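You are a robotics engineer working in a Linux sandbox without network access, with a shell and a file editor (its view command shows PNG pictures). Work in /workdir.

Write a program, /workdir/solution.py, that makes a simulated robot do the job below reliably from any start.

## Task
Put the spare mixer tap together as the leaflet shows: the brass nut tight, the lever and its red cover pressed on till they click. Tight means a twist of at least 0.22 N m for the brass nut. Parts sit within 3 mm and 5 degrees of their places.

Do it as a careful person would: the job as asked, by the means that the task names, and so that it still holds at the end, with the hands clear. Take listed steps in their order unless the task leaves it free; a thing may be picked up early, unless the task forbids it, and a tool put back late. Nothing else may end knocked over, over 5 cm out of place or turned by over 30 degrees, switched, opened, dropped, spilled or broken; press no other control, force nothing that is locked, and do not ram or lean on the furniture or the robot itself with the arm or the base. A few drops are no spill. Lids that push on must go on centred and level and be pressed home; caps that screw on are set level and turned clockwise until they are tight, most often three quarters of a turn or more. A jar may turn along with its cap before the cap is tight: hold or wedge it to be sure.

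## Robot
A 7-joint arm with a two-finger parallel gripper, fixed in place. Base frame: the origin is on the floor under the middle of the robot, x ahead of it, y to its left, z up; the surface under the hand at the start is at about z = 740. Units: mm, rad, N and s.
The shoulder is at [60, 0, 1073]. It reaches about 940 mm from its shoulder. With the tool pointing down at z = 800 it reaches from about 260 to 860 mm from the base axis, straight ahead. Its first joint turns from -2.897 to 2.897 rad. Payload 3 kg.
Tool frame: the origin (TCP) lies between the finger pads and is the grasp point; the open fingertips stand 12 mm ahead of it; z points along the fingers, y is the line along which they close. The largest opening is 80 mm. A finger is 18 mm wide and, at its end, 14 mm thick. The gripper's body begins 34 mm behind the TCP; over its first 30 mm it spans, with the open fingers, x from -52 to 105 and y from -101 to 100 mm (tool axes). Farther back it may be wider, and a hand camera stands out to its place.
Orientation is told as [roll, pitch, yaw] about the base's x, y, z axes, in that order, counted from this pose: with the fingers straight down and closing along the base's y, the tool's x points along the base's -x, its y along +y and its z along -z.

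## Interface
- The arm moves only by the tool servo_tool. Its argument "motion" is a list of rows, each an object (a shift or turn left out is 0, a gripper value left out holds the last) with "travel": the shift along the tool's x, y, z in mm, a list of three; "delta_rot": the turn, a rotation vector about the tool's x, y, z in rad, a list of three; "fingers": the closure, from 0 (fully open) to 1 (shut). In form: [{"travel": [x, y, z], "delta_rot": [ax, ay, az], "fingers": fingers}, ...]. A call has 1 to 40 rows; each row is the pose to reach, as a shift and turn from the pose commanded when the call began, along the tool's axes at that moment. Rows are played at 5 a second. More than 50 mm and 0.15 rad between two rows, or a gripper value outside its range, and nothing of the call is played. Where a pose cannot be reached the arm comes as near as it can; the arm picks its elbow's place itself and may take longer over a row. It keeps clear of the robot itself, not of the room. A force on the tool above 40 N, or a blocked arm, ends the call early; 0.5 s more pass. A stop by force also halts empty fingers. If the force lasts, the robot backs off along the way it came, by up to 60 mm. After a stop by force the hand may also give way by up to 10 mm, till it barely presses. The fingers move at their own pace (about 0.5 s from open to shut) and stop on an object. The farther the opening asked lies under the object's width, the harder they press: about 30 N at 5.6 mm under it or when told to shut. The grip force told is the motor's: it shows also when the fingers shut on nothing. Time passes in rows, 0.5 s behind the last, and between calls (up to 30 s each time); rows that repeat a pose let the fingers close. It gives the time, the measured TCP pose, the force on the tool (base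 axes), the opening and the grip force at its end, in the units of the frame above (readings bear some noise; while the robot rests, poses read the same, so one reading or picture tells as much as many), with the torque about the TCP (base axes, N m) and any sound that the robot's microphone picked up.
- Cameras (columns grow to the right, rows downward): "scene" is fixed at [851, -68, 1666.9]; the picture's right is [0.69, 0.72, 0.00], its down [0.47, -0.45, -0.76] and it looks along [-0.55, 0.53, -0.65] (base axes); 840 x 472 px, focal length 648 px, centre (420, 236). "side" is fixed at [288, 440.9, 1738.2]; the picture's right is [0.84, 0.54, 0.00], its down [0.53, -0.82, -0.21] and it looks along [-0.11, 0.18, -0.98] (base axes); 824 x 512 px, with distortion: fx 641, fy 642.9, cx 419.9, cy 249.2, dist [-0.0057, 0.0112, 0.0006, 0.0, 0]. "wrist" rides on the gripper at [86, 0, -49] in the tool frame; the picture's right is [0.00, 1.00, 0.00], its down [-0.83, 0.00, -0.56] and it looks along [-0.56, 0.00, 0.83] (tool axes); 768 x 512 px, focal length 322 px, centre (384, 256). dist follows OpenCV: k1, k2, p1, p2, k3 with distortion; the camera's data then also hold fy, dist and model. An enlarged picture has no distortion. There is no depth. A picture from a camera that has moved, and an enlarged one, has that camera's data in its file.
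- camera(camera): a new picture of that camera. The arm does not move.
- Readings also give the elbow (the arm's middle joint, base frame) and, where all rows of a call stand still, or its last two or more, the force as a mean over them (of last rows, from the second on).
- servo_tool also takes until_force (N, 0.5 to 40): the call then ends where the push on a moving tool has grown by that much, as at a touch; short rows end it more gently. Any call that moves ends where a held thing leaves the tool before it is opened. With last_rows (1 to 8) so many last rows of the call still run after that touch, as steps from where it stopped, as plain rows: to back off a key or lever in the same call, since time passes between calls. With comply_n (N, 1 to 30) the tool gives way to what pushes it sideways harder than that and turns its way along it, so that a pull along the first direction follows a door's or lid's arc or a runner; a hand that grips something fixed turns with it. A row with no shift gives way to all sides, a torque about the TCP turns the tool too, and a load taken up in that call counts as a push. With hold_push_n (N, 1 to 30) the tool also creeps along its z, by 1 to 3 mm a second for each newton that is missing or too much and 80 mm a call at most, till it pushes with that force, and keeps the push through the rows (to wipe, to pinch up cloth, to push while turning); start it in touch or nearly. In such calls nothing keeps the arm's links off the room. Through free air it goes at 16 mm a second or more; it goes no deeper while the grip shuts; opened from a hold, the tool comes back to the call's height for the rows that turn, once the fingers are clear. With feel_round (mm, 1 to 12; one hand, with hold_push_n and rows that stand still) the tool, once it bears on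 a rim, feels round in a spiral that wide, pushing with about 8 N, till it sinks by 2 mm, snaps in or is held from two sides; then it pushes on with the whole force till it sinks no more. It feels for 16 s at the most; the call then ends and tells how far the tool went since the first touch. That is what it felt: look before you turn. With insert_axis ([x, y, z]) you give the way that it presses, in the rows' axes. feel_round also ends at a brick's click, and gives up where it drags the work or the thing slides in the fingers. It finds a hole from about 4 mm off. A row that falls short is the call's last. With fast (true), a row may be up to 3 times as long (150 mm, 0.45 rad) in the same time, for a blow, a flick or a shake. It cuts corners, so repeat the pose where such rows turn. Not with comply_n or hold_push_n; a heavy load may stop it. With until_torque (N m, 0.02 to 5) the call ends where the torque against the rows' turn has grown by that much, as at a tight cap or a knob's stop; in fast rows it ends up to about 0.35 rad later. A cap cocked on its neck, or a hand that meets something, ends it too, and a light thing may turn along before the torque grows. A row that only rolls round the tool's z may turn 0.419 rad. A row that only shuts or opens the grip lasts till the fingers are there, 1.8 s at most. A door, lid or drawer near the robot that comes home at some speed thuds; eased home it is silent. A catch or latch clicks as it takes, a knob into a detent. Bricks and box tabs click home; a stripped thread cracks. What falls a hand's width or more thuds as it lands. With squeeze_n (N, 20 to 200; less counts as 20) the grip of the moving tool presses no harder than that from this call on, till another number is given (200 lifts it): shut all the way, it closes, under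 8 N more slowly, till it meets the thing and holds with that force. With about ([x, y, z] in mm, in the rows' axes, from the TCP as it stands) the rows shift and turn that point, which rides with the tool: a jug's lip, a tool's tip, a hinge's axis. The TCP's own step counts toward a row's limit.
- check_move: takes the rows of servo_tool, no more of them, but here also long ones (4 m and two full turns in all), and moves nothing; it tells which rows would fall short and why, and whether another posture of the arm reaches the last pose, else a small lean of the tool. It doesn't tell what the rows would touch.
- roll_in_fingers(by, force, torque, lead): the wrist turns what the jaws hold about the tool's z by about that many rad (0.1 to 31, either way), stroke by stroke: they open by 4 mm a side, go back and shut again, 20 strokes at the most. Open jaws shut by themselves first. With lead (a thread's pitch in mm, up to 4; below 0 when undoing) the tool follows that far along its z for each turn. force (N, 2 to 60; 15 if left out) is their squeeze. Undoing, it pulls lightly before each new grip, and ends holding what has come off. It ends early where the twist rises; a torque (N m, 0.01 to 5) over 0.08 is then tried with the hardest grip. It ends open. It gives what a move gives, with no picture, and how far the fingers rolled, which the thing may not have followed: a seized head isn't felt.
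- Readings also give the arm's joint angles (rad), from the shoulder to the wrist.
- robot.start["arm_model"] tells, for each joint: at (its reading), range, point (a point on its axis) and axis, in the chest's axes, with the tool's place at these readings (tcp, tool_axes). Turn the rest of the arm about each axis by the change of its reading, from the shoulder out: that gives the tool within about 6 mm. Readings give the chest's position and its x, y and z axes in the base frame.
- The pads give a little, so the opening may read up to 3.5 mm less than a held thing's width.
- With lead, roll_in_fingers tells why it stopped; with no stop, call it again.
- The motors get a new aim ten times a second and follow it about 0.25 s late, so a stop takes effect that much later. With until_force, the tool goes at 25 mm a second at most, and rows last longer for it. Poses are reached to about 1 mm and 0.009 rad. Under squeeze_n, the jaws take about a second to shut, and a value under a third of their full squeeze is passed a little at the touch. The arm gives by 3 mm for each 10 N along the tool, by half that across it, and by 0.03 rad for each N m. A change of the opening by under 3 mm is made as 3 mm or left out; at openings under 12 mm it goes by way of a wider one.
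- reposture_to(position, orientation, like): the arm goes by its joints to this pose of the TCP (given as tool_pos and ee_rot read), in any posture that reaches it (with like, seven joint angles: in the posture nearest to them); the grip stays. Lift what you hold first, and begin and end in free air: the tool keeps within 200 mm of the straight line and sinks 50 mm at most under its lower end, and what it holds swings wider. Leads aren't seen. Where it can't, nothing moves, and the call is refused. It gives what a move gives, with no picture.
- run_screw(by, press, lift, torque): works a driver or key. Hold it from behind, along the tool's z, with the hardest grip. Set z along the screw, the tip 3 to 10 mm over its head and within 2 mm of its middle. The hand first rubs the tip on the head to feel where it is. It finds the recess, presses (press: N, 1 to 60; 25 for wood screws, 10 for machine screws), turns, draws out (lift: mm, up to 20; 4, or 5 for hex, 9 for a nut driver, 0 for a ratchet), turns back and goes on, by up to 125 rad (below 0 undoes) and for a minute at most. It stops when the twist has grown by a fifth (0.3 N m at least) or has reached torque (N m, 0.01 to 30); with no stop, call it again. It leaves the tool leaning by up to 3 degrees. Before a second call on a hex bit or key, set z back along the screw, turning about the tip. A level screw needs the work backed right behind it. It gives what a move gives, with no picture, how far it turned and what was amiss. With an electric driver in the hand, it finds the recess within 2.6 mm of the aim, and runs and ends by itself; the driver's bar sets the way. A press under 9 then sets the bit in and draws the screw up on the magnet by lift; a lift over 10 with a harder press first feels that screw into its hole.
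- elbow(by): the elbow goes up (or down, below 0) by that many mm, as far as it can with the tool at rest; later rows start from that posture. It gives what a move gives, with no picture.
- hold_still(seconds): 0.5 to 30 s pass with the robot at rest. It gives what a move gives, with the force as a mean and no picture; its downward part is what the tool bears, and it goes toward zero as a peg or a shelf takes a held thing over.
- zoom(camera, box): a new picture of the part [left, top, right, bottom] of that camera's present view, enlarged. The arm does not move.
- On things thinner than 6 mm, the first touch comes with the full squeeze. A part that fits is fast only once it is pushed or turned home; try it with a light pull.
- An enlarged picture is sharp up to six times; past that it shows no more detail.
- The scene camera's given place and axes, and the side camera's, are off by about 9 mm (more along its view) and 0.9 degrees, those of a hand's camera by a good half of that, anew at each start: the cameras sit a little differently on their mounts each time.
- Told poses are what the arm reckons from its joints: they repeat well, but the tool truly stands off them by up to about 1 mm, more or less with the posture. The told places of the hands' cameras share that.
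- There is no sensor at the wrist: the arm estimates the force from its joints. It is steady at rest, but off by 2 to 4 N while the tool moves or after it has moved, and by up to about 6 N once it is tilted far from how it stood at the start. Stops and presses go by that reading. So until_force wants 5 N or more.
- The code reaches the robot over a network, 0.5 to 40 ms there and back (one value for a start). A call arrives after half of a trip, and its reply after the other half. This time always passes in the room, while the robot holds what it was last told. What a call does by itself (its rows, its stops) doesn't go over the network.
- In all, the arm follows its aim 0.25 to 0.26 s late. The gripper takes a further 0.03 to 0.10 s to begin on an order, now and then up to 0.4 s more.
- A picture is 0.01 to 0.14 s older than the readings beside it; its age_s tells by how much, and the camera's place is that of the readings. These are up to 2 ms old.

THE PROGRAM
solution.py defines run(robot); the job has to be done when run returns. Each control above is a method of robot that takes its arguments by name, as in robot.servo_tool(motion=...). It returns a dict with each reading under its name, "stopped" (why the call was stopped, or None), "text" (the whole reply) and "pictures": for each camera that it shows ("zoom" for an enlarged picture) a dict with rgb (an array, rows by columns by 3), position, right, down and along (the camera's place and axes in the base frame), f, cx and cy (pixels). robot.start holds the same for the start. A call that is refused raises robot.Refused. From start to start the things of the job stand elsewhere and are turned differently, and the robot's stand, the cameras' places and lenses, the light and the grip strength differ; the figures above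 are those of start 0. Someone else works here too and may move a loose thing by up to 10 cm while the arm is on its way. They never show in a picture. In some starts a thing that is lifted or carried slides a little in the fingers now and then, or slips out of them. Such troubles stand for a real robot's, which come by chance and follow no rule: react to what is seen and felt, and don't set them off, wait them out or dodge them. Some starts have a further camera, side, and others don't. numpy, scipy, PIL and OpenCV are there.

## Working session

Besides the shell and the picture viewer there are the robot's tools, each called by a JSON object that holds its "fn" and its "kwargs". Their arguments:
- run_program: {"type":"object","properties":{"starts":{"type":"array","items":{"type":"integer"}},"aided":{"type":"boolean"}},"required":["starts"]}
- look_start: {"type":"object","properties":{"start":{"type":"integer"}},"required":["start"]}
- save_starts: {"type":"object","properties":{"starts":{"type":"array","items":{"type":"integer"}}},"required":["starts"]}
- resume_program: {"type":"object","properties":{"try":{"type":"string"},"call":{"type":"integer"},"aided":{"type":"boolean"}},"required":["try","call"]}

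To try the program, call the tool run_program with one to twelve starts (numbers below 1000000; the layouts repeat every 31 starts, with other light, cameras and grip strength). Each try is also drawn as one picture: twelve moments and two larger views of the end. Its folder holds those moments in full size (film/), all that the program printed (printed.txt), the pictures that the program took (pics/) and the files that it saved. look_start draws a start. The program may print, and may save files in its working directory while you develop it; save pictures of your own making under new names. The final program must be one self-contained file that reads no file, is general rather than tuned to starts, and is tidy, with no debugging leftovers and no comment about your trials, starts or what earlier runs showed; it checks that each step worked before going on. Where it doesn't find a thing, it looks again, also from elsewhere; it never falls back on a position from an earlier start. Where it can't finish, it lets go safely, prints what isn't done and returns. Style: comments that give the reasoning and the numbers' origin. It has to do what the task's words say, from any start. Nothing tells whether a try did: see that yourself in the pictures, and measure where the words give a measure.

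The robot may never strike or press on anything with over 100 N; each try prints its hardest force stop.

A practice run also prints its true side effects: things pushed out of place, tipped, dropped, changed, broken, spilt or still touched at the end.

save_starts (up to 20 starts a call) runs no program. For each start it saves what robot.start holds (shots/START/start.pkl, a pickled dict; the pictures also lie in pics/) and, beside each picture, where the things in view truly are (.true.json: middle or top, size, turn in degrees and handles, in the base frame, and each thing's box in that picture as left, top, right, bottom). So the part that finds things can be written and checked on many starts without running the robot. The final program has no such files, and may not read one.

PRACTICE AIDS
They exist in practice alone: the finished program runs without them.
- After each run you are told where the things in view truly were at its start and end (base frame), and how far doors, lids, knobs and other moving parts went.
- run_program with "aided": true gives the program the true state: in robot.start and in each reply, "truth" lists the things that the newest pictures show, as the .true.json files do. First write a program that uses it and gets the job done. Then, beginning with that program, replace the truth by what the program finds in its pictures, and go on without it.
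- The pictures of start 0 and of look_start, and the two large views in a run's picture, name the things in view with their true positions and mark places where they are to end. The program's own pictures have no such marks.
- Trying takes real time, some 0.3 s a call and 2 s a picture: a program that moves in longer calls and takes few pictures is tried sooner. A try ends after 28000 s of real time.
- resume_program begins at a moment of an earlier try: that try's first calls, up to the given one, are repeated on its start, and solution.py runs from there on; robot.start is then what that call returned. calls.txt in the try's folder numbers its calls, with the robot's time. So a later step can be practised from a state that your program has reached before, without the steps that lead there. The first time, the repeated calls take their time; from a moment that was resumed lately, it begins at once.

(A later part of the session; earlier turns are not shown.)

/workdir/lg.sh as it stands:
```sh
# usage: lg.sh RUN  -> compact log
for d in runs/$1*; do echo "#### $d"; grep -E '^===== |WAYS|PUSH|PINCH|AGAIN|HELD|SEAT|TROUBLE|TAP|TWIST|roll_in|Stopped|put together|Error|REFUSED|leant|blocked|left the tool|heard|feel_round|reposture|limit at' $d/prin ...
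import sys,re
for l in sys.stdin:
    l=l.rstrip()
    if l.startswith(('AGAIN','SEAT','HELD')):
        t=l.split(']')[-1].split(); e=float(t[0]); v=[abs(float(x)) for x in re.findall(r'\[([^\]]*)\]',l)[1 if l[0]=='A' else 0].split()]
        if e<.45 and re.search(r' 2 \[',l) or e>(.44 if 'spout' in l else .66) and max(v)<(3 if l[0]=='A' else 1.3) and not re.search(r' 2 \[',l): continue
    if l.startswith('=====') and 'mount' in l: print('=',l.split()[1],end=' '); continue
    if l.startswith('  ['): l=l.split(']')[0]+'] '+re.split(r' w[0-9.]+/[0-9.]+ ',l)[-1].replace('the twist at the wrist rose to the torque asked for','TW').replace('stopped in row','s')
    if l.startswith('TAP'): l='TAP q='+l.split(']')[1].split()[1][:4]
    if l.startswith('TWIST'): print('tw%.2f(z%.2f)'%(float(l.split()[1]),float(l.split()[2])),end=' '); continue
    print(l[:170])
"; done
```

```bash
cd /workdir; sh lg.sh 033
```

```text
#### runs/033_start161
TAP q=0.78
= 0   [38] heard: thud
===== 1 spout [ 94.74 432.15 746.66] [-0.64  0.37 41.24] 71
= 1 = 2 ===== 3 cartridge [477.25 431.15 740.  ] [ 0.39  0.   48.06] 39.1
===== 3 red cover [587.58 362.3  740.  ] [ 0.7   0.54 15.87] 33.8
= 3 = 4 HELD slip ring [-0.73  0.05 -1.53] [-0.02  0.33 -0.01] 0.82
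= 5 HELD cartridge [ 1.42  0.05 -0.57] [-0.1   1.45  0.01] 0.82
= 6   [193] fingers rolled: 17.977 | strokes: 7
  [200] fingers rolled: 2.967 | strokes: 4 | stopped: TW
tw0.60(z0.00) = 7 AGAIN dome cover [329.53 371.15 740.19] [1.02 0.36 0.19] [-0.  0. -0.] 0.66 0.9554087519645691
= 8   [278] heard: snap | s 14: FORCE
SEAT lever 2 [ 0.26  0.11 -0.19] [ 0.03 -0.    0.53] 0.7 0.8832088112831116
= 9   [302] heard: snap | s 13: FORCE
The tap is put together.
#### runs/033_start162
TAP q=0.81
= 0 SEAT base seal 1 [-0.03  0.27  0.17] [-0.05  0.03  0.  ] 0.12 0.535158634185791
SEAT base seal 2 [ 0.11  0.02 20.25] [-2.88  5.5  -0.01] 0.69 0.9586373567581177
SEAT base seal 2 [-0.25 -0.25 17.75] [-6.88  9.47 -0.16] 0.82 0.9676303863525391
SEAT base seal 2 [-0.24 -0.24 17.51] [-6.93  9.45 -0.05] 0.81 0.9604332447052002
SEAT base seal 2 [-0.21 -0.2  17.21] [-6.9   9.38  0.1 ] 0.81 0.9575726985931396
SEAT base seal 2 [-0.17 -0.17 16.91] [-6.89  9.31  0.21] 0.81 0.9588422775268555
= 1 TROUBLE the fingers didn't get hold of the plinth ring
WAYS plinth ring [(1, 0.82, 0.01, [655.0, 334.0, 746.0]), (1, 0.82, 0.01, [655.0, 334.0, 746.0]), (1, 0.43, 3.13, [655.0, 334.0, 747.0]), (1, 0.42, 3.13, [655.0, 334.0, 7
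= 1 = 2 ===== 3 red cover [689.09 117.69 740.  ] [ 0.12  0.88 15.87] 33.8
= 3   [133] s 5: the held thing left the tool; the commanded pose is now the measured one
TROUBLE the spout slipped in the fingers
WAYS spout [(1, 0.72, 0.23, [244.0, 591.0, 784.0]), (1, 0.72, 0.23, [243.0, 591.0, 784.0]), (1, 0.72, 0.23, [244.0, 591.0, 784.0]), (0, 0.28, 0.48, [244.0, 589.0, 801.0])
= 3 = 4 = 5 = 6   [232] fingers rolled: 17.977 | strokes: 7
  [235] fingers rolled: 2.147 | strokes: 5 | stopped: TW
tw0.84(z-0.11) = 7 = 8   [308] heard: snap | s 14: FORCE
SEAT lever 2 [ 0.04 -0.18  0.06] [ 0.06 -0.11 -0.5 ] 0.71 0.8816193342208862
= 9   [329] heard: snap | s 13: FORCE
The tap is put together.
#### runs/033_start164
TAP q=0.76
WAYS dome cover [(0, 0.37, 2.19, [-468.0, 804.0, 769.0]), (0, 0.16, 2.39, [-465.0, 818.0, 770.0]), (0, 0.16, 1.51, [-472.0, 809.0, 770.0]), (0, 0.15, 0.67, [-467.0, 807.0
WAYS dome cover [(1, 0.7, 0.01, [259.0, 765.0, 757.0]), (1, 0.7, 0.01, [259.0, 765.0, 757.0]), (0, 0.21, 3.11, [259.0, 765.0, 753.0]), (0, 0.2, 1.4, [266.0, 763.0, 774.0]
= 0   [49] heard: thud | s 11: the held thing left the tool; the commanded pose is now the measured one
TROUBLE the base seal slipped in the fingers
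WAYS base seal [(1, 0.95, 0.0, [109.0, 550.0, 743.0]), (1, 0.94, 0.01, [109.0, 549.0, 743.0]), (1, 0.94, 0.0, [108.0, 549.0, 743.0]), (1, 0.93, 0.01, [108.0, 549.0, 743.0
= 0   [75] s 15: the held thing left the tool; the commanded pose is now the measured one
TROUBLE the base seal slipped in the fingers
WAYS base seal [(1, 0.94, 0.0, [71.0, 463.0, 743.0]), (1, 0.94, 0.0, [71.0, 463.0, 743.0]), (1, 0.94, 0.0, [71.0, 463.0, 743.0]), (1, 0.94, 0.0, [71.0, 464.0, 743.0])]
= 0 SEAT base seal 1 [-0.41 -0.26 -0.66] [ 0.34 -0.06 -0.  ] 0.22 0.10617643594741821
SEAT base seal 2 [ 0.46  0.14 65.5 ] [-1.43 -8.99  0.22] 0.82 0.8628413081169128
SEAT base seal 2 [ 0.46  0.16 65.34] [-1.42 -8.96  0.1 ] 0.82 0.8606512546539307
SEAT base seal 2 [ 0.46  0.18 65.19] [-1.42 -8.92  0.06] 0.82 0.8575611114501953
SEAT base seal 2 [ 0.46  0.2  65.02] [-1.43 -8.87  0.08] 0.82 0.8544105291366577
SEAT base seal 1 [-0.05  1.11  1.63] [-0.31 -0.18  0.  ] 0.7 0.9582790732383728
===== 1 plinth ring [385.   456.04 740.11] [ 0.24  0.31 14.06] 74.5
= 1 = 2 ===== 3 red cover [527.57 437.01 740.02] [ 0.01  0.02 15.97] 33.8
  [194] s 16: the held thing left the tool; the commanded pose is now the measured one
TROUBLE the red cover slipped in the fingers
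WAYS red cover [(1, 0.8, 0.01, [533.0, 440.0, 747.0]), (1, 0.8, 0.01, [533.0, 440.0, 747.0]), (1, 0.73, 3.13, [532.0, 440.0, 745.0]), (1, 0.72, 3.13, [533.0, 440.0, 745.0
= 3 = 4 = 5 SEAT cartridge 1 [ 0.14 -0.14  0.63] [-0.18  0.02 -0.  ] 0.66 0.6708655953407288
= 6   [298] fingers rolled: 17.977 | strokes: 7
  [303] fingers rolled: 2.862 | strokes: 4 | stopped: TW
tw0.47(z-0.01) = 7 = 8   [381] heard: snap | s 14: FORCE
SEAT lever 2 [0.13 0.02 0.07] [0.03 0.07 0.04] 0.69 0.8702611923217773
= 9   [405] heard: snap | s 15: FORCE
The tap is put together.
#### runs/033_start165
TAP q=0.78
= 0 = 1 = 2 ===== 3 dome cover [431.31 521.28 740.  ] [ 0.39  0.   21.06] 73.4
===== 3 cartridge [176.9  424.18 740.  ] [ 0.51  0.89 49.53] 39.1
===== 3 red cover [ 46.96 419.8  740.02] [ 0.    0.02 15.97] 33.8
= 3 = 4 = 5 = 6   [200] fingers rolled: 17.802 | strokes: 7
  [205] fingers rolled: 2.81 | strokes: 6 | stopped: TW
tw0.40(z0.09) = 7 AGAIN dome cover [432.75 522.42 740.26] [1.75 1.17 0.26] [-0.  0. -0.] 0.65 0.980758786201477
= 8   [283] heard: snap | s 15: FORCE
SEAT lever 2 [0.17 0.2  0.36] [-0.16  0.01  0.43] 0.69 0.8873687386512756
= 9   [309] heard: snap | s 15: FORCE
The tap is put together.
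#### runs/033_start168
TAP q=0.78
= 0 HELD base seal [-1.46 -0.24 -1.02] [ 1.92  0.88 -0.01] 0.87
SEAT base seal 1 [-0.49 -0.2  -0.76] [ 0.25 -0.25 -0.  ] 0.21 0.09042617678642273
SEAT base seal 2 [ 0.61  0.14 69.5 ] [-1.14 -9.69  0.2 ] 0.78 0.8891404867172241
SEAT base seal 2 [ 0.59  0.19 68.99] [-1.46 -9.32  0.02] 0.82 0.8815405368804932
SEAT base seal 2 [ 0.58  0.22 68.72] [-1.5  -9.19 -0.06] 0.82 0.8853667974472046
SEAT base seal 2 [ 0.58  0.25 68.52] [-1.54 -9.09 -0.14] 0.82 0.884469747543335
SEAT base seal 2 [ 0.59  0.26 68.36] [-1.61 -8.99 -0.18] 0.82 0.8842050433158875
SEAT base seal 1 [0.3  0.99 1.04] [-0.51  0.36  0.  ] 0.48 0.853883683681488
= 1 = 2 SEAT slip ring 1 [-0.29  0.37  0.23] [-0.08  0.26  0.  ] 0.65 0.44572219252586365
===== 3 spout [ 45.88 503.13 770.89] [0.66 4.98 5.34] 71
===== 3 spout [173.31 564.23 746.66] [ 1.24  3.   48.76] 71
AGAIN spout [ 47.7  505.89 788.48] [ 2.29  2.62 -1.12] [ 0.05 -0.01  0.03] 0.24 0.39295339584350586
TROUBLE the spout isn't where it was
WAYS spout [(1, 0.43, 1.54, [120.0, 498.0, 764.0]), (1, 0.36, 1.54, [120.0, 501.0, 759.0]), (1, 0.36, 1.54, [120.0, 501.0, 758.0]), (0, 0.24, 1.58, [108.0, 470.0, 766.0])
===== 3 spout [180.01 559.28 746.66] [ 1.24  3.   48.76] 71
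===== 3 slip ring [254.12 417.04 742.11] [ 0.31  0.24 12.06] 72.2
  [147] s 12: the force on the tool passed its limit at 40 N (the readings are from after the stop); the commanded pose is now the measured one
===== 3 lever [724.46 104.06 740.  ] [ 0.39  0.   19.06] 59
= 3 = 4 = 5 = 6   [234] fingers rolled: 17.977 | strokes: 7
  [238] fingers rolled: 1.117 | strokes: 3 | stopped: TW
tw0.54(z-0.15) = 7 = 8   [310] heard: snap | s 18: FORCE
SEAT lever 2 [0.32 0.11 0.12] [ 0.18 -0.08  0.91] 0.66 0.8616188168525696
= 9   [334] heard: snap | s 14: FORCE
The tap is put together.
#### runs/033_start169
TAP q=0.80
= 0 = 1 = 2 ===== 3 lever [ 504.67 -406.92  741.63] [-0.23 -0.23 28.43] 59
AGAIN lever [ 868.53 -232.94  739.92] [ 1.66 -1.33 -0.08] [ 0.    0.   -0.02] 0.62 0.8873810172080994
= 3 = 4 = 5 = 6   [161] fingers rolled: 17.994 | strokes: 7
  [165] fingers rolled: 1.117 | strokes: 3 | stopped: TW
tw0.32(z0.09) = 7 = 8 AGAIN lever [ 506.46 -408.02  739.95] [ 1.94 -0.73 -0.05] [ 0.    0.   -0.03] 0.49 0.6341450214385986
TROUBLE the lever isn't where it was
WAYS lever [(1, 0.72, 0.01, [533.0, -434.0, 757.0]), (1, 0.72, 0.01, [533.0, -434.0, 757.0]), (1, 0.49, 2.77, [535.0, -436.0, 769.0]), (0, 0.15, 1.75, [536.0, -436.0, 762
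= 8   [263] heard: snap | s 12: FORCE
SEAT lever 2 [0.22 0.03 0.28] [-0.19  0.16  0.38] 0.68 0.8523099422454834
= 9   [287] heard: snap | s 14: FORCE
The tap is put together.
#### runs/033_start17
TAP q=0.82
= 0 = 1 = 2 ===== 3 lever [ 499.96 -239.38  740.  ] [-63.62   1.9   32.97] 33.8
= 3 = 4 = 5 = 6   [174] fingers rolled: 17.977 | strokes: 7
  [181] fingers rolled: 1.1 | strokes: 3 | stopped: TW
tw0.47(z-0.07) = 7 = 8   [256] heard: snap | s 14: FORCE
SEAT lever 2 [-0.09 -0.02  0.02] [-0.02  0.05 -0.14] 0.72 0.8819739818572998
= 9   [282] heard: snap | s 13: FORCE
The tap is put together.
#### runs/033_start48
TAP q=0.78
= 0 = 1 = 2 ===== 3 lever [ 499.28 -240.65  740.  ] [-63.62   1.9   32.97] 33.8
= 3 HELD spout [ 1.79 -0.1   0.95] [-0.14 -0.19  0.31] 0.24
HELD spout [ 6.38  0.23 -1.91] [-0.13 17.62  1.01] 0.39
TROUBLE the spout doesn't show in the fingers as it should
= 3 AGAIN spout [ 330.11 -543.68  748.24] [ -2.38 -10.93   1.58] [-0.02 -0.03  0.07] 0.5 0.5147667527198792
TROUBLE the spout isn't where it was
WAYS spout [(1, 0.61, 0.27, [327.0, -463.0, 769.0]), (1, 0.61, 0.27, [326.0, -463.0, 769.0]), (1, 0.61, 0.27, [326.0, -462.0, 769.0]), (0, 0.22, 0.47, [329.0, -458.0, 786
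= 3 = 4 = 5 = 6 TROUBLE the brass nut slipped in the fingers
  [200] s 1: the held thing left the tool; the commanded pose is now the measured one
WAYS brass nut [(1, 0.82, 0.01, [785.0, -292.0, 747.0]), (1, 0.82, 0.01, [785.0, -292.0, 747.0]), (1, 0.39, 3.14, [785.0, -292.0, 746.0]), (1, 0.38, 3.14, [785.0, -292.0,
= 6   [238] fingers rolled: 17.977 | strokes: 7
  [241] fingers rolled: 1.728 | strokes: 3 | stopped: TW
tw0.67(z0.12) = 7 AGAIN dome cover [ 564.39 -390.8   740.21] [1.35 0.25 0.21] [0. 0. 0.] 0.64 0.9379327893257141
= 8   [319] heard: snap | s 9: FORCE
SEAT lever 2 [ 0.2  -0.28  0.28] [-0.2   0.12 -0.02] 0.67 0.8885562419891357
= 9   [343] heard: snap | s 13: FORCE
The tap is put together.
```

```bash
cd /workdir && sed -n '/^===== 3 slip/,/^===== 3 lever/p' runs/033_start168/printed.txt | grep -v miss | cut -c1-250
```

```text
===== 3 slip ring [254.12 417.04 742.11] [ 0.31  0.24 12.06] 72.2
  [139] t308.4 23  [425.1 710.5 831.9] [-0.004 0.129 3.014] F[-0.2 1.5 -0.1] T[-0.29 -0.28 -0.1] w70.8/0.0 
  [140] pic
AGAIN slip ring [432.16 708.35 760.15] [-0.15 -0.66  0.15] [ 0. -0. -0.] 0.89 0.709345817565918
  [141] t309.8 3  [426.7 708.8 817.4] [0.003 0.133 3.005] F[-0.4 0.7 0.7] T[-0.02 0.02 -0.1] w70.8/0.0 
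  [142] t312.7 12 until_force=6.0 [432.6 708.8 774.3] [0.003 0.133 3.005] F[-0.9 1.7 -0.2] T[-0.11 -0.25 -0.17] w70.8/0.0 
  [143] t313.7 2 until_force=6.0 [432.2 708.3 772.2] [-0.006 0.129 3.014] F[-1.0 0.6 0.3] T[0.04 -0.28 -0.12] w70.8/0.0 
  [144] t315.0 3 squeeze_n=60 [432.1 708.3 772.0] [-0.006 0.129 3.014] F[-0.9 0.5 0.6] T[0.05 -0.27 -0.12] w55.0/35.7 
  [145] t316.9 7 until_force=20 [432.2 708.0 788.8] [-0.006 0.129 3.014] F[1.3 0.9 0.2] T[-0.04 0.03 -0.31] w55.0/36.2 
  [146] t320.6 16  [254.1 417.1 779.6] [0.003 0.133 3.059] F[-0.4 0.4 -0.4] T[0.07 -0.18 -0.09] w55.0/36.1 
  [147] t323.4 13 until_force=6.0 [254.7 416.3 753.8] [0.003 0.131 3.059] F[-1.4 0.4 -0.9] T[0.05 0.01 -0.26] w55.0/35.8 stopped in row 12: the force on the tool passed its limit at 40 N (the readings are from after the stop); the commanded pose is n
  [148] t324.3 2  [254.6 416.4 754.9] [0.003 0.133 3.059] F[-1.0 0.7 -1.3] T[0.06 -0.09 -0.29] w55.0/36.1 
  [149] t325.6 3  [254.6 416.4 754.9] [0.003 0.133 3.059] F[-0.9 0.4 -1.4] T[0.09 -0.09 -0.28] w72.0/0.0 
  [150] t327.8 8  [246.8 417.2 815.1] [0.003 0.133 3.059] F[0.8 1.2 -1.0] T[-0.01 -0.08 -0.22] w72.0/0.1 
===== 3 lever [724.46 104.06 740.  ] [ 0.39  0.   19.06] 59
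```

```bash
cd /workdir && ls && wc -l src/*.py && cat mk.sh && cat src/a_base.py src/b_shapes.py
```

```text
bak
cal.pkl
data.pkl
dev.py
ed.py
exp
h.py
he0.npy
he9.npy
lg.sh
m8.pkl
mk.sh
mkcal.py
mkdata.py
mont.py
pics
refine.py
runs
shots
solution.py
src
start0
t1.py
t10.py
t11.py
t12.py
t13.py
t14.py
t15.py
t16.py
t17.py
t18.py
t19.py
t2.py
t20.py
t21.py
t22.py
t23.py
t24.py
t25.py
t26.py
t27.py
t28.py
t29.py
t3.py
t30.py
t31.py
t32.py
t33.py
t34.py
t35.py
t36.py
t37.py
t38.py
t39.py
t4.py
t40.py
t41.py
t42.py
t43.py
t44.py
t45.py
t46.py
t47.py
t48.py
t49.py
t5.py
t50.py
t51.py
t52.py
t53.py
t54.py
t55.py
t56.py
t57.py
t58.py
t59.py
t6.py
t60.py
t61.py
t62.py
t63.py
t64.py
t65.py
t66.py
t67.py
t68.py
t69.py
t7.py
t70.py
t71.py
t72.py
t73.py
t74.py
t75.py
t8.py
t9.py
tab.py
   120 src/a_base.py
   252 src/b_shapes.py
   296 src/c_vision.py
    24 src/d_find0.py
   172 src/e_arm.py
   352 src/f_find.py
   257 src/g_plan.py
   539 src/h_job.py
  2012 total
cat src/[a-h]_*.py exp/spy.py exp/dev.py > solution.py; python -c "import ast;ast.parse(open('solution.py').read())"
"""Puts the spare mixer tap together as its leaflet shows.

All measuring is done with the hand camera. Colours tell roughly where a part is; the edges of a model of
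the part then tell its pose to a fraction of a millimetre. Lengths are in mm, angles in rad, forces in N.
"""
import copy
import functools
import heapq
import itertools
from collections import namedtuple

import cv2
import numpy as np
from scipy.ndimage import gaussian_filter1d, maximum_filter
from scipy.spatial import cKDTree
from scipy.spatial.transform import Rotation
from scipy.stats import norm, qmc

TABLE = 740.0                       # height of the bench, as the task gives it
X, Y, Z = np.eye(3)
TURNS = np.array(sorted(range(-8, 8), key=abs)) * np.pi / 8       # all round, the smallest first


class Trouble(Exception):
    """A step did not work out; the text says what."""


class Stuck(Exception):
    """A step did not work out, and trying it again would do no good."""


# ---------------------------------------------------------------------------------------------- geometry

def unit(v):
    v = np.asarray(v, float)
    return v / (np.linalg.norm(v, axis=-1, keepdims=True) + 1e-12)


def turn(vector):
    return Rotation.from_rotvec(vector).as_matrix()


def turn_of(matrix):
    return Rotation.from_matrix(matrix).as_rotvec()


def heading(v):
    return float(np.arctan2(v[1], v[0]))


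def level(angle):
    return np.array([np.cos(angle), np.sin(angle), 0.0])


def wrap(angle):
    return (angle + np.pi) % (2 * np.pi) - np.pi


def angle_between(a, b):
    return float(np.arccos(np.clip(unit(a) @ unit(b), -1, 1)))


def turn_onto(a, b):
    """The smallest turn that takes direction a to direction b."""
    axis = np.cross(a, b)
    if np.linalg.norm(axis) < 1e-9:
        axis = np.cross(a, X if abs(unit(a)[0]) < 0.9 else Y)
    return turn(unit(axis) * angle_between(a, b))


def ramp(value, low, high):
    return np.clip((value - low) / (high - low), 0, 1)


class Pose:
    """A rigid placement. Called with points, it places them."""

    def __init__(self, R=np.eye(3), t=(0, 0, 0)):
        self.R, self.t = np.array(R, float), np.array(t, float)

    def __call__(self, points):
        return np.asarray(points, float) @ self.R.T + self.t

    def __matmul__(self, other):
        return Pose(self.R @ other.R, self(other.t))

    def inv(self):
        return Pose(self.R.T, -self.t @ self.R)

    def shifted(self, by):
        return Pose(self.R, self.t + by)

    def at_height(self, height):
        return Pose(self.R, (*self.t[:2], height))

    def twisted(self, twist):
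        """Shifted by twist[:3] and turned about its own origin by twist[3:]."""
        return Pose(turn(twist[3:6]) @ self.R, self.t + twist[:3])

    @property
    def axis(self):
        return self.R[:, 2]

    @property
    def tilt(self):
        return angle_between(self.axis, Z)

    @property
    def yaw(self):
        return heading(self.R[:, 0])


def standing(place, yaw=0.0):
    return Pose(turn(Z * yaw), place)


def fingers_down(yaw):
    """Tool axes with the fingers straight down; the hand camera then looks along the heading `yaw`."""
    return turn(Z * yaw) @ np.diag([-1.0, 1.0, -1.0])


# ------------------------------------------------------------------------------------------------ shapes

class Turned:
    """A solid of revolution.

    `outline` runs (radius, height) from the bottom outward, up and back in. `rims` are the indices of the
    corners that show as a crisp circle.
    """
    CELL = 0.25

    def __init__(self, outline, stuff, rims=(), at=(0, 0, 0), axis=Z):
        self.outline, self.stuff, self.rims = np.array(outline, float), stuff, rims
        self.frame = Pose(turn_onto(Z, axis), at)
        self.low = self.outline[:, 1].min()
        cells = (self.outline - [0, self.low]) / self.CELL
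        self.section = np.zeros(np.ceil(cells.max(0)[::-1]).astype(int) + 2, np.uint8)
        cv2.fillPoly(self.section, [np.round(cells).astype(np.int32)], 1)
        self.section = cv2.erode(self.section, None)        # so that a grazing line of sight passes

    def faces(self):
        """Each piece of the outline with its outward normal, as (radial, axial)."""
        for a, b in zip(self.outline, np.roll(self.outline, -1, 0)):
            if a[0] + b[0] > 0:
                yield a, b, unit([b[1] - a[1], a[0] - b[0]])

    def holds(self, points):
        q = self.frame.inv()(points)
        col = np.round(np.hypot(q[..., 0], q[..., 1]) / self.CELL).astype(int)
        row = np.round((q[..., 2] - self.low) / self.CELL).astype(int)
        rows, cols = self.section.shape
        return (row >= 0) & (self.section[np.clip(row, 0, rows - 1), np.minimum(col, cols - 1)] > 0)

    def skin(self, step):
        points, normals = [], []
        for a, b, n in self.faces():
            count = max(1, round(np.linalg.norm(b - a) / step))
            for r, h in a + np.outer((np.arange(count) + 0.5) / count, b - a):
                out = ring(max(6, round(2 * np.pi * r / step)))
                points.append(r * out + h * Z)
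                normals.append(n[0] * out + n[1] * Z)
        return self.frame(np.vstack(points)), np.vstack(normals) @ self.frame.R.T

    def edges(self, eye, up, step):
        """Points on the edges that a camera at `eye` may see, and the edges' directions there."""
        eye, up = self.frame.inv()(eye), up @ self.frame.R
        points, along = [np.zeros((0, 3))], [np.zeros((0, 3))]
        for r, h in self.outline[list(self.rims)]:
            out = ring(max(16, round(2 * np.pi * r / step)))
            points.append(r * out + h * Z)
            along.append(np.cross(Z, out))
        for a, b, n in self.faces():
            length = np.linalg.norm(b - a)
            if n[0] < 0.9 or length < 4:
                continue
            out = ring(360)
            normals = n[0] * out + n[1] * Z
            to_eye = unit(eye - (a[0] + b[0]) / 2 * out - (a[1] + b[1]) / 2 * Z)
            facing = (normals * to_eye).sum(1)
            lines = np.sign(facing) != np.sign(np.roll(facing, 1))
            if self.stuff == 'chrome':
                # Chrome mirrors the bench below the horizon and the room above it. That border is sharper
                # than the outline. The bench's edge lies about 0.1 rad under the true horizon.
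                rise = (2 * facing[:, None] * normals - to_eye) @ up + 0.1
                lines |= (np.sign(rise) != np.sign(np.roll(rise, 1))) & (facing > 0.25) & (abs(up[2]) < 0.6)
            count = max(2, round(length / step))
            profile = a + np.outer((np.arange(count) + 0.5) / count, b - a)
            for o in out[lines]:
                points.append(np.outer(profile[:, 0], o) + np.outer(profile[:, 1], Z))
                along.append(np.tile(unit((b - a)[0] * o + (b - a)[1] * Z), (count, 1)))
        return self.frame(np.vstack(points)), np.vstack(along) @ self.frame.R.T


class Block:
    """A box between two corners. Of its edges only those round its top are taken as crisp."""

    def __init__(self, low, high, stuff, frame=Pose(), rounding=0.0):
        self.half = (np.array(high, float) - low) / 2
        self.frame = frame @ Pose(t=np.array(low) + self.half)
        self.stuff, self.rounding = stuff, rounding

    def holds(self, points):
        return (abs(self.frame.inv()(points)) < self.half - 0.3 * self.rounding).all(-1)

    def distance(self, points):
        beyond = abs(self.frame.inv()(points)) - self.half
        return np.linalg.norm(np.maximum(beyond, 0), axis=-1) + np.minimum(beyond.max(-1), 0)

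    def skin(self, step):
        points, normals = [], []
        for k, side in itertools.product(range(3), (-1, 1)):
            ticks = [np.linspace(-h, h, max(2, round(2 * h / step) + 1)) for h in self.half]
            ticks[k] = [side * self.half[k]]
            points.append(np.stack(np.meshgrid(*ticks), -1).reshape(-1, 3))
            normals.append(np.tile(side * np.eye(3)[k], (len(points[-1]), 1)))
        return self.frame(np.vstack(points)), np.vstack(normals) @ self.frame.R.T

    def edges(self, eye, up, step):
        corners = (self.half - 0.3 * self.rounding) * [[-1, -1, 1], [1, -1, 1], [1, 1, 1], [-1, 1, 1]]
        return Lines(self.frame(np.stack([corners, np.roll(corners, -1, 0)], 1))).edges(eye, up, step)


class Lines:
    """Straight edges without a body."""

    def __init__(self, ends):
        self.ends = np.array(ends, float)

    def holds(self, points):
        return np.zeros(points.shape[:-1], bool)

    def edges(self, eye, up, step):
        points, along = [], []
        for a, b in self.ends:
            count = max(2, round(np.linalg.norm(b - a) / step))
            points.append(a + np.outer((np.arange(count) + 0.5) / count, b - a))
            along.append(np.tile(unit(b - a), (count, 1)))
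        return np.vstack(points), np.vstack(along)


def ring(count):
    angles = np.arange(count) * 2 * np.pi / count
    return np.c_[np.cos(angles), np.sin(angles), np.zeros(count)]


def rod(start, end, radius, stuff):
    span = np.array(end, float) - start
    length = np.linalg.norm(span)
    return Turned([(0, 0), (radius, 0), (radius, length), (0, length)], stuff, at=start, axis=span)


def washer(inner, outer, height, stuff):
    return Turned([(inner, 0), (outer, 0), (outer, height), (inner, height)], stuff, rims=(0, 1, 2, 3))


class Shape:
    """A rigid thing made of solids, with points spread over its surface."""
    SIGHT = np.r_[0.9:12:0.9, 12:60:2.4, 60:160:5]       # where a line of sight is tested for cover

    def __init__(self, *solids, step=3.0):
        self.solids = solids
        bodies = [s for s in solids if not isinstance(s, Lines)]
        skins = [s.skin(step) for s in bodies]
        points, normals = (np.vstack(v) for v in zip(*skins))
        stuff = np.concatenate([[s.stuff] * len(p) for s, (p, _) in zip(bodies, skins)])
        bare = ~self.holds(points + 0.8 * normals)
        self.points, self.normals, self.stuff = points[bare], normals[bare], stuff[bare]
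        self.middle, self.size = (self.points.min(0) + self.points.max(0)) / 2, np.ptp(self.points, axis=0)

    def holds(self, points):
        return np.any([s.holds(points) for s in self.solids], 0)

    def hides(self, points, eye):
        return self.holds(points[:, None] + unit(eye - points)[:, None] * self.SIGHT[:, None]).any(1)

    def edges(self, eye, up, step):
        points, along = (np.vstack(v) for v in zip(*[s.edges(eye, up, step) for s in self.solids]))
        seen = ~self.hides(points, eye)
        return points[seen], along[seen]


# The kit's sizes were measured with the hand camera. Each part's origin is the middle of its bottom face,
# z is up as it sits in the tap, and the spout's pipe and the lever's handle point along -x.
PLATE_TOP, POST_TOP = 10.0, 115.0
BODY = Shape(
    Turned([(0, PLATE_TOP), (20.55, PLATE_TOP), (20.55, 100), (20.55, 113.8), (17.85, 114), (17.85, 85), (0, 85)],
           'brass', rims=(2, 3, 4)),
    Block((-50, -50, 0), (50, 50, 10.6), 'dark', rounding=0.5),
    Block((-72, -12.2, 0), (-49.5, 12.2, 1.7), 'chrome'), Block((49.5, -12.2, 0), (72, 12.2, 1.7), 'chrome'), step=4.0)

SHAPES = {
    'base seal': Shape(washer(21.3, 28.45, 5, 'black')),
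    'plinth ring': Shape(Turned([(21.3, 0), (29.8, 0), (28.1, 13.7), (21.3, 13.7)], 'chrome', rims=(0, 1, 2, 3))),
    'slip ring': Shape(washer(21.1, 28.1, 5, 'white')),
    'spout': Shape(
        Turned([(21.1, 0), (27.5, 0), (27.5, 55), (21.1, 55)], 'chrome', rims=(0, 1, 2, 3)),
        rod((-26, 0, 26), (-143, 0, 76.5), 9.8, 'chrome'), rod((-143, 0, 76.5), (-158, 0, 76), 9.8, 'chrome'),
        rod((-158, 0, 76), (-164, 0, 63), 9.8, 'chrome'), rod((-164, 0, 63), (-164, 0, 50), 9.8, 'chrome'),
        Turned([(0, 40), (11.5, 40), (11.5, 51), (0, 51)], 'chrome', rims=(1, 2), at=(-164, 0, 0))),
    'cartridge': Shape(
        Turned([(0, 0), (16.5, 0), (17.4, 0.9), (17.4, 33.7), (0, 33.7)], 'blue', rims=(2, 3)),
        Turned([(0, 33.7), (11.55, 33.7), (11.55, 48.8), (10.5, 49.8), (0, 49.8)], 'white', rims=(1, 2)),
        Turned([(0, 49.8), (4.5, 49.8), (4.5, 66.8), (3.5, 67.8), (0, 67.8)], 'white', rims=(1, 3)), step=2.0),
    'brass nut': Shape(Turned([(21, 0), (24.85, 0), (24.85, 16), (24.2, 16.8), (12.25, 16.8), (12.25, 11.6),
                               (21, 11.6)], 'brass', rims=(0, 1, 3, 4, 5))),
    'dome cover': Shape(Turned([(26.5, 0), (28.7, 0), (28.7, 24), (27.3, 29), (24, 33), (18.5, 35.3), (12.7, 36.1),
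                                (12.7, 33.8), (22, 31), (26.5, 24)], 'chrome', rims=(0, 1, 6))),
    'lever': Shape(
        Turned([(0, 0), (22, 0), (21, 22), (18, 25), (0, 25)], 'chrome', rims=(1, 2, 3)),
        Turned([(0, 25), (3.8, 25), (3.8, 30), (2.8, 31), (0, 31)], 'brass', rims=(3,)),
        Block((-80, -8.9, -6.5), (0, 8.9, 0), 'chrome', Pose(turn(Y * 0.18), (-18, 0, 20.8)), rounding=2.0), step=2.5),
    'red cover': Shape(Turned([(0, 7), (4.1, 7), (4.1, 0.5), (4.8, 0), (8.9, 0), (8.9, 9.8), (6, 13), (0, 13)], 'red',
                              rims=(2, 4, 5, 6)), step=2.0),
}

LEAFLET = ('base seal', 'plinth ring', 'slip ring', 'spout', 'slip ring', 'cartridge', 'brass nut', 'dome cover',
           'lever', 'red cover')

# A place to grip: a cylinder by its middle, axis, half length and width. `offset` shifts it along the fingers'
# line, to take a ring by its wall. The rubber seal is only taken that way, as it goes oval in a grip across it.
# On a `flat` hold the fingers close within 0.45 rad of the part's y, which keeps them inside the friction cone.
Hold = namedtuple('Hold', 'middle axis half width offset flat', defaults=(0.0, False))

# How a part goes on: it is taken by its first hold with the TCP at one of `heights` over its bottom. Its bottom
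# is then `over` the bench when it clears the tap, meets what guides it at `entry`, and is let go at `release`.
Recipe = namedtuple('Recipe', 'holds heights over entry release')
RECIPES = {
    'base seal': Recipe([Hold(Z * 2.5, Z, 2.5, 9, 23.9)], (14,), POST_TOP, POST_TOP, 110),
    # The hand's face lies 34 behind the TCP, so a ring can be carried only some 40 down the post.
    'plinth ring': Recipe([Hold(Z * 7, Z, 7, 58.5), Hold(Z * 7, Z, 7, 10, 24.1)], (14.5,), POST_TOP, POST_TOP, 72),
    'slip ring': Recipe([Hold(Z * 2.5, Z, 2.5, 56.2), Hold(Z * 2.5, Z, 2.5, 9, 23.6)], (9.5, 12.8), POST_TOP, POST_TOP, 77),
    'spout': Recipe([Hold(Z * 27.5, Z, 27.5, 55), Hold(np.array([-62, 0, 41.5]), unit([-117, 0, 50.5]), 24, 19.6)],
                    (48,), POST_TOP, POST_TOP, 36),
    'cartridge': Recipe([Hold(Z * 42, Z, 8, 23.1), Hold(Z * 17, Z, 16, 34.8)], (48,), POST_TOP, POST_TOP, 83),
    'brass nut': Recipe([Hold(Z * 8, Z, 8, 49.7)], (16,), 153, 124, 107),
    'dome cover': Recipe([Hold(Z * 12, Z, 12, 57.4)], (26,), 153, 124, 94),
    'lever': Recipe([Hold(Z * 11, Z, 11, 43), Hold(np.array([-60, 0, 25.1]), turn(Y * 0.18) @ X, 35, 17.8, flat=True),
                     Hold(Z * 28, Z, 3, 7.6)], (18,), 153, 153, 130),
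    'red cover': Recipe([Hold(Z * 5, Z, 5, 17.8)], (14,), 167, 167, 157),
}
# Where each part's bottom ends up over the bench, in the leaflet's order: the sum of the heights below it.
SEATS = (12, 17, 31.8, 37, 93, 85, 106.7, 97.2, 136.4, 161.4)

# What else stands on the bench. The rings start on the board's rail, the spout at times on its two pegs.
BOARD_TOP, RAIL_TOP = 12.0, 20.0
BOARD = Shape(Block((-85, -135, 0), (85, 135, BOARD_TOP), 'dark'), Block((37, -120, BOARD_TOP), (53, 120, RAIL_TOP), 'dark'),
              Turned([(0, 12), (19, 12), (19, 52), (0, 52)], 'dark', rims=(2,), at=(-45, -90, 0)),
              Turned([(0, 12), (9, 12), (9, 52), (0, 52)], 'dark', rims=(2,), at=(-45, 74, 0)), step=5.0)
POT = Shape(Turned([(0, 0), (27.5, 0), (27.5, 95), (25, 95), (25, 4), (0, 4)], 'teal', rims=(1, 2, 3)), step=5.0)
KNOB = Shape(Turned([(0, 0), (7, 2), (12, 9), (12, 16), (7, 23), (0, 25)], 'teal'), step=4.0)


def finger_edges(opening):
    """The crisp edges of both fingers as the hand camera sees them, in the tool frame."""
    ends = np.array([[(7.6, 1.5, 10.1), (7.6, 13, 10.1)],         # outline of the tip
                     [(8.4, 9.3, -5), (7.7, 9.6, 8.5)],           # black pad against white finger
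                     [(-8.7, 0.8, -5.7), (-8.7, 7.3, -5.7)],      # far edge of the pad's back
                     [(-8.7, -0.1, -5), (-8.7, -0.1, 0)],               # far edge of the pad's face
                     [(-7.5, 8.05, -5.9), (7, 8.05, -5.9)]])        # pad's back against the finger
    ends = ends + [0, opening / 2, 0]
    return Lines(np.vstack([ends, ends * [1, -1, 1]]))


def finger_blocks(opening):
    """Pads and shanks of both fingers in the tool frame: 18 wide, 14 thick, ending 12 past the TCP."""
    blocks = []
    for side in (1, -1):
        for inner, outer, half, back, front in ((0, 14.5, 9, -7, 12), (8, 26, 10.5, -36, -7)):
            y = sorted(side * (opening / 2 + np.array([inner, outer])))
            blocks.append(Block((-half, y[0], back), (half, y[1], front), 'black'))
    return blocks
```

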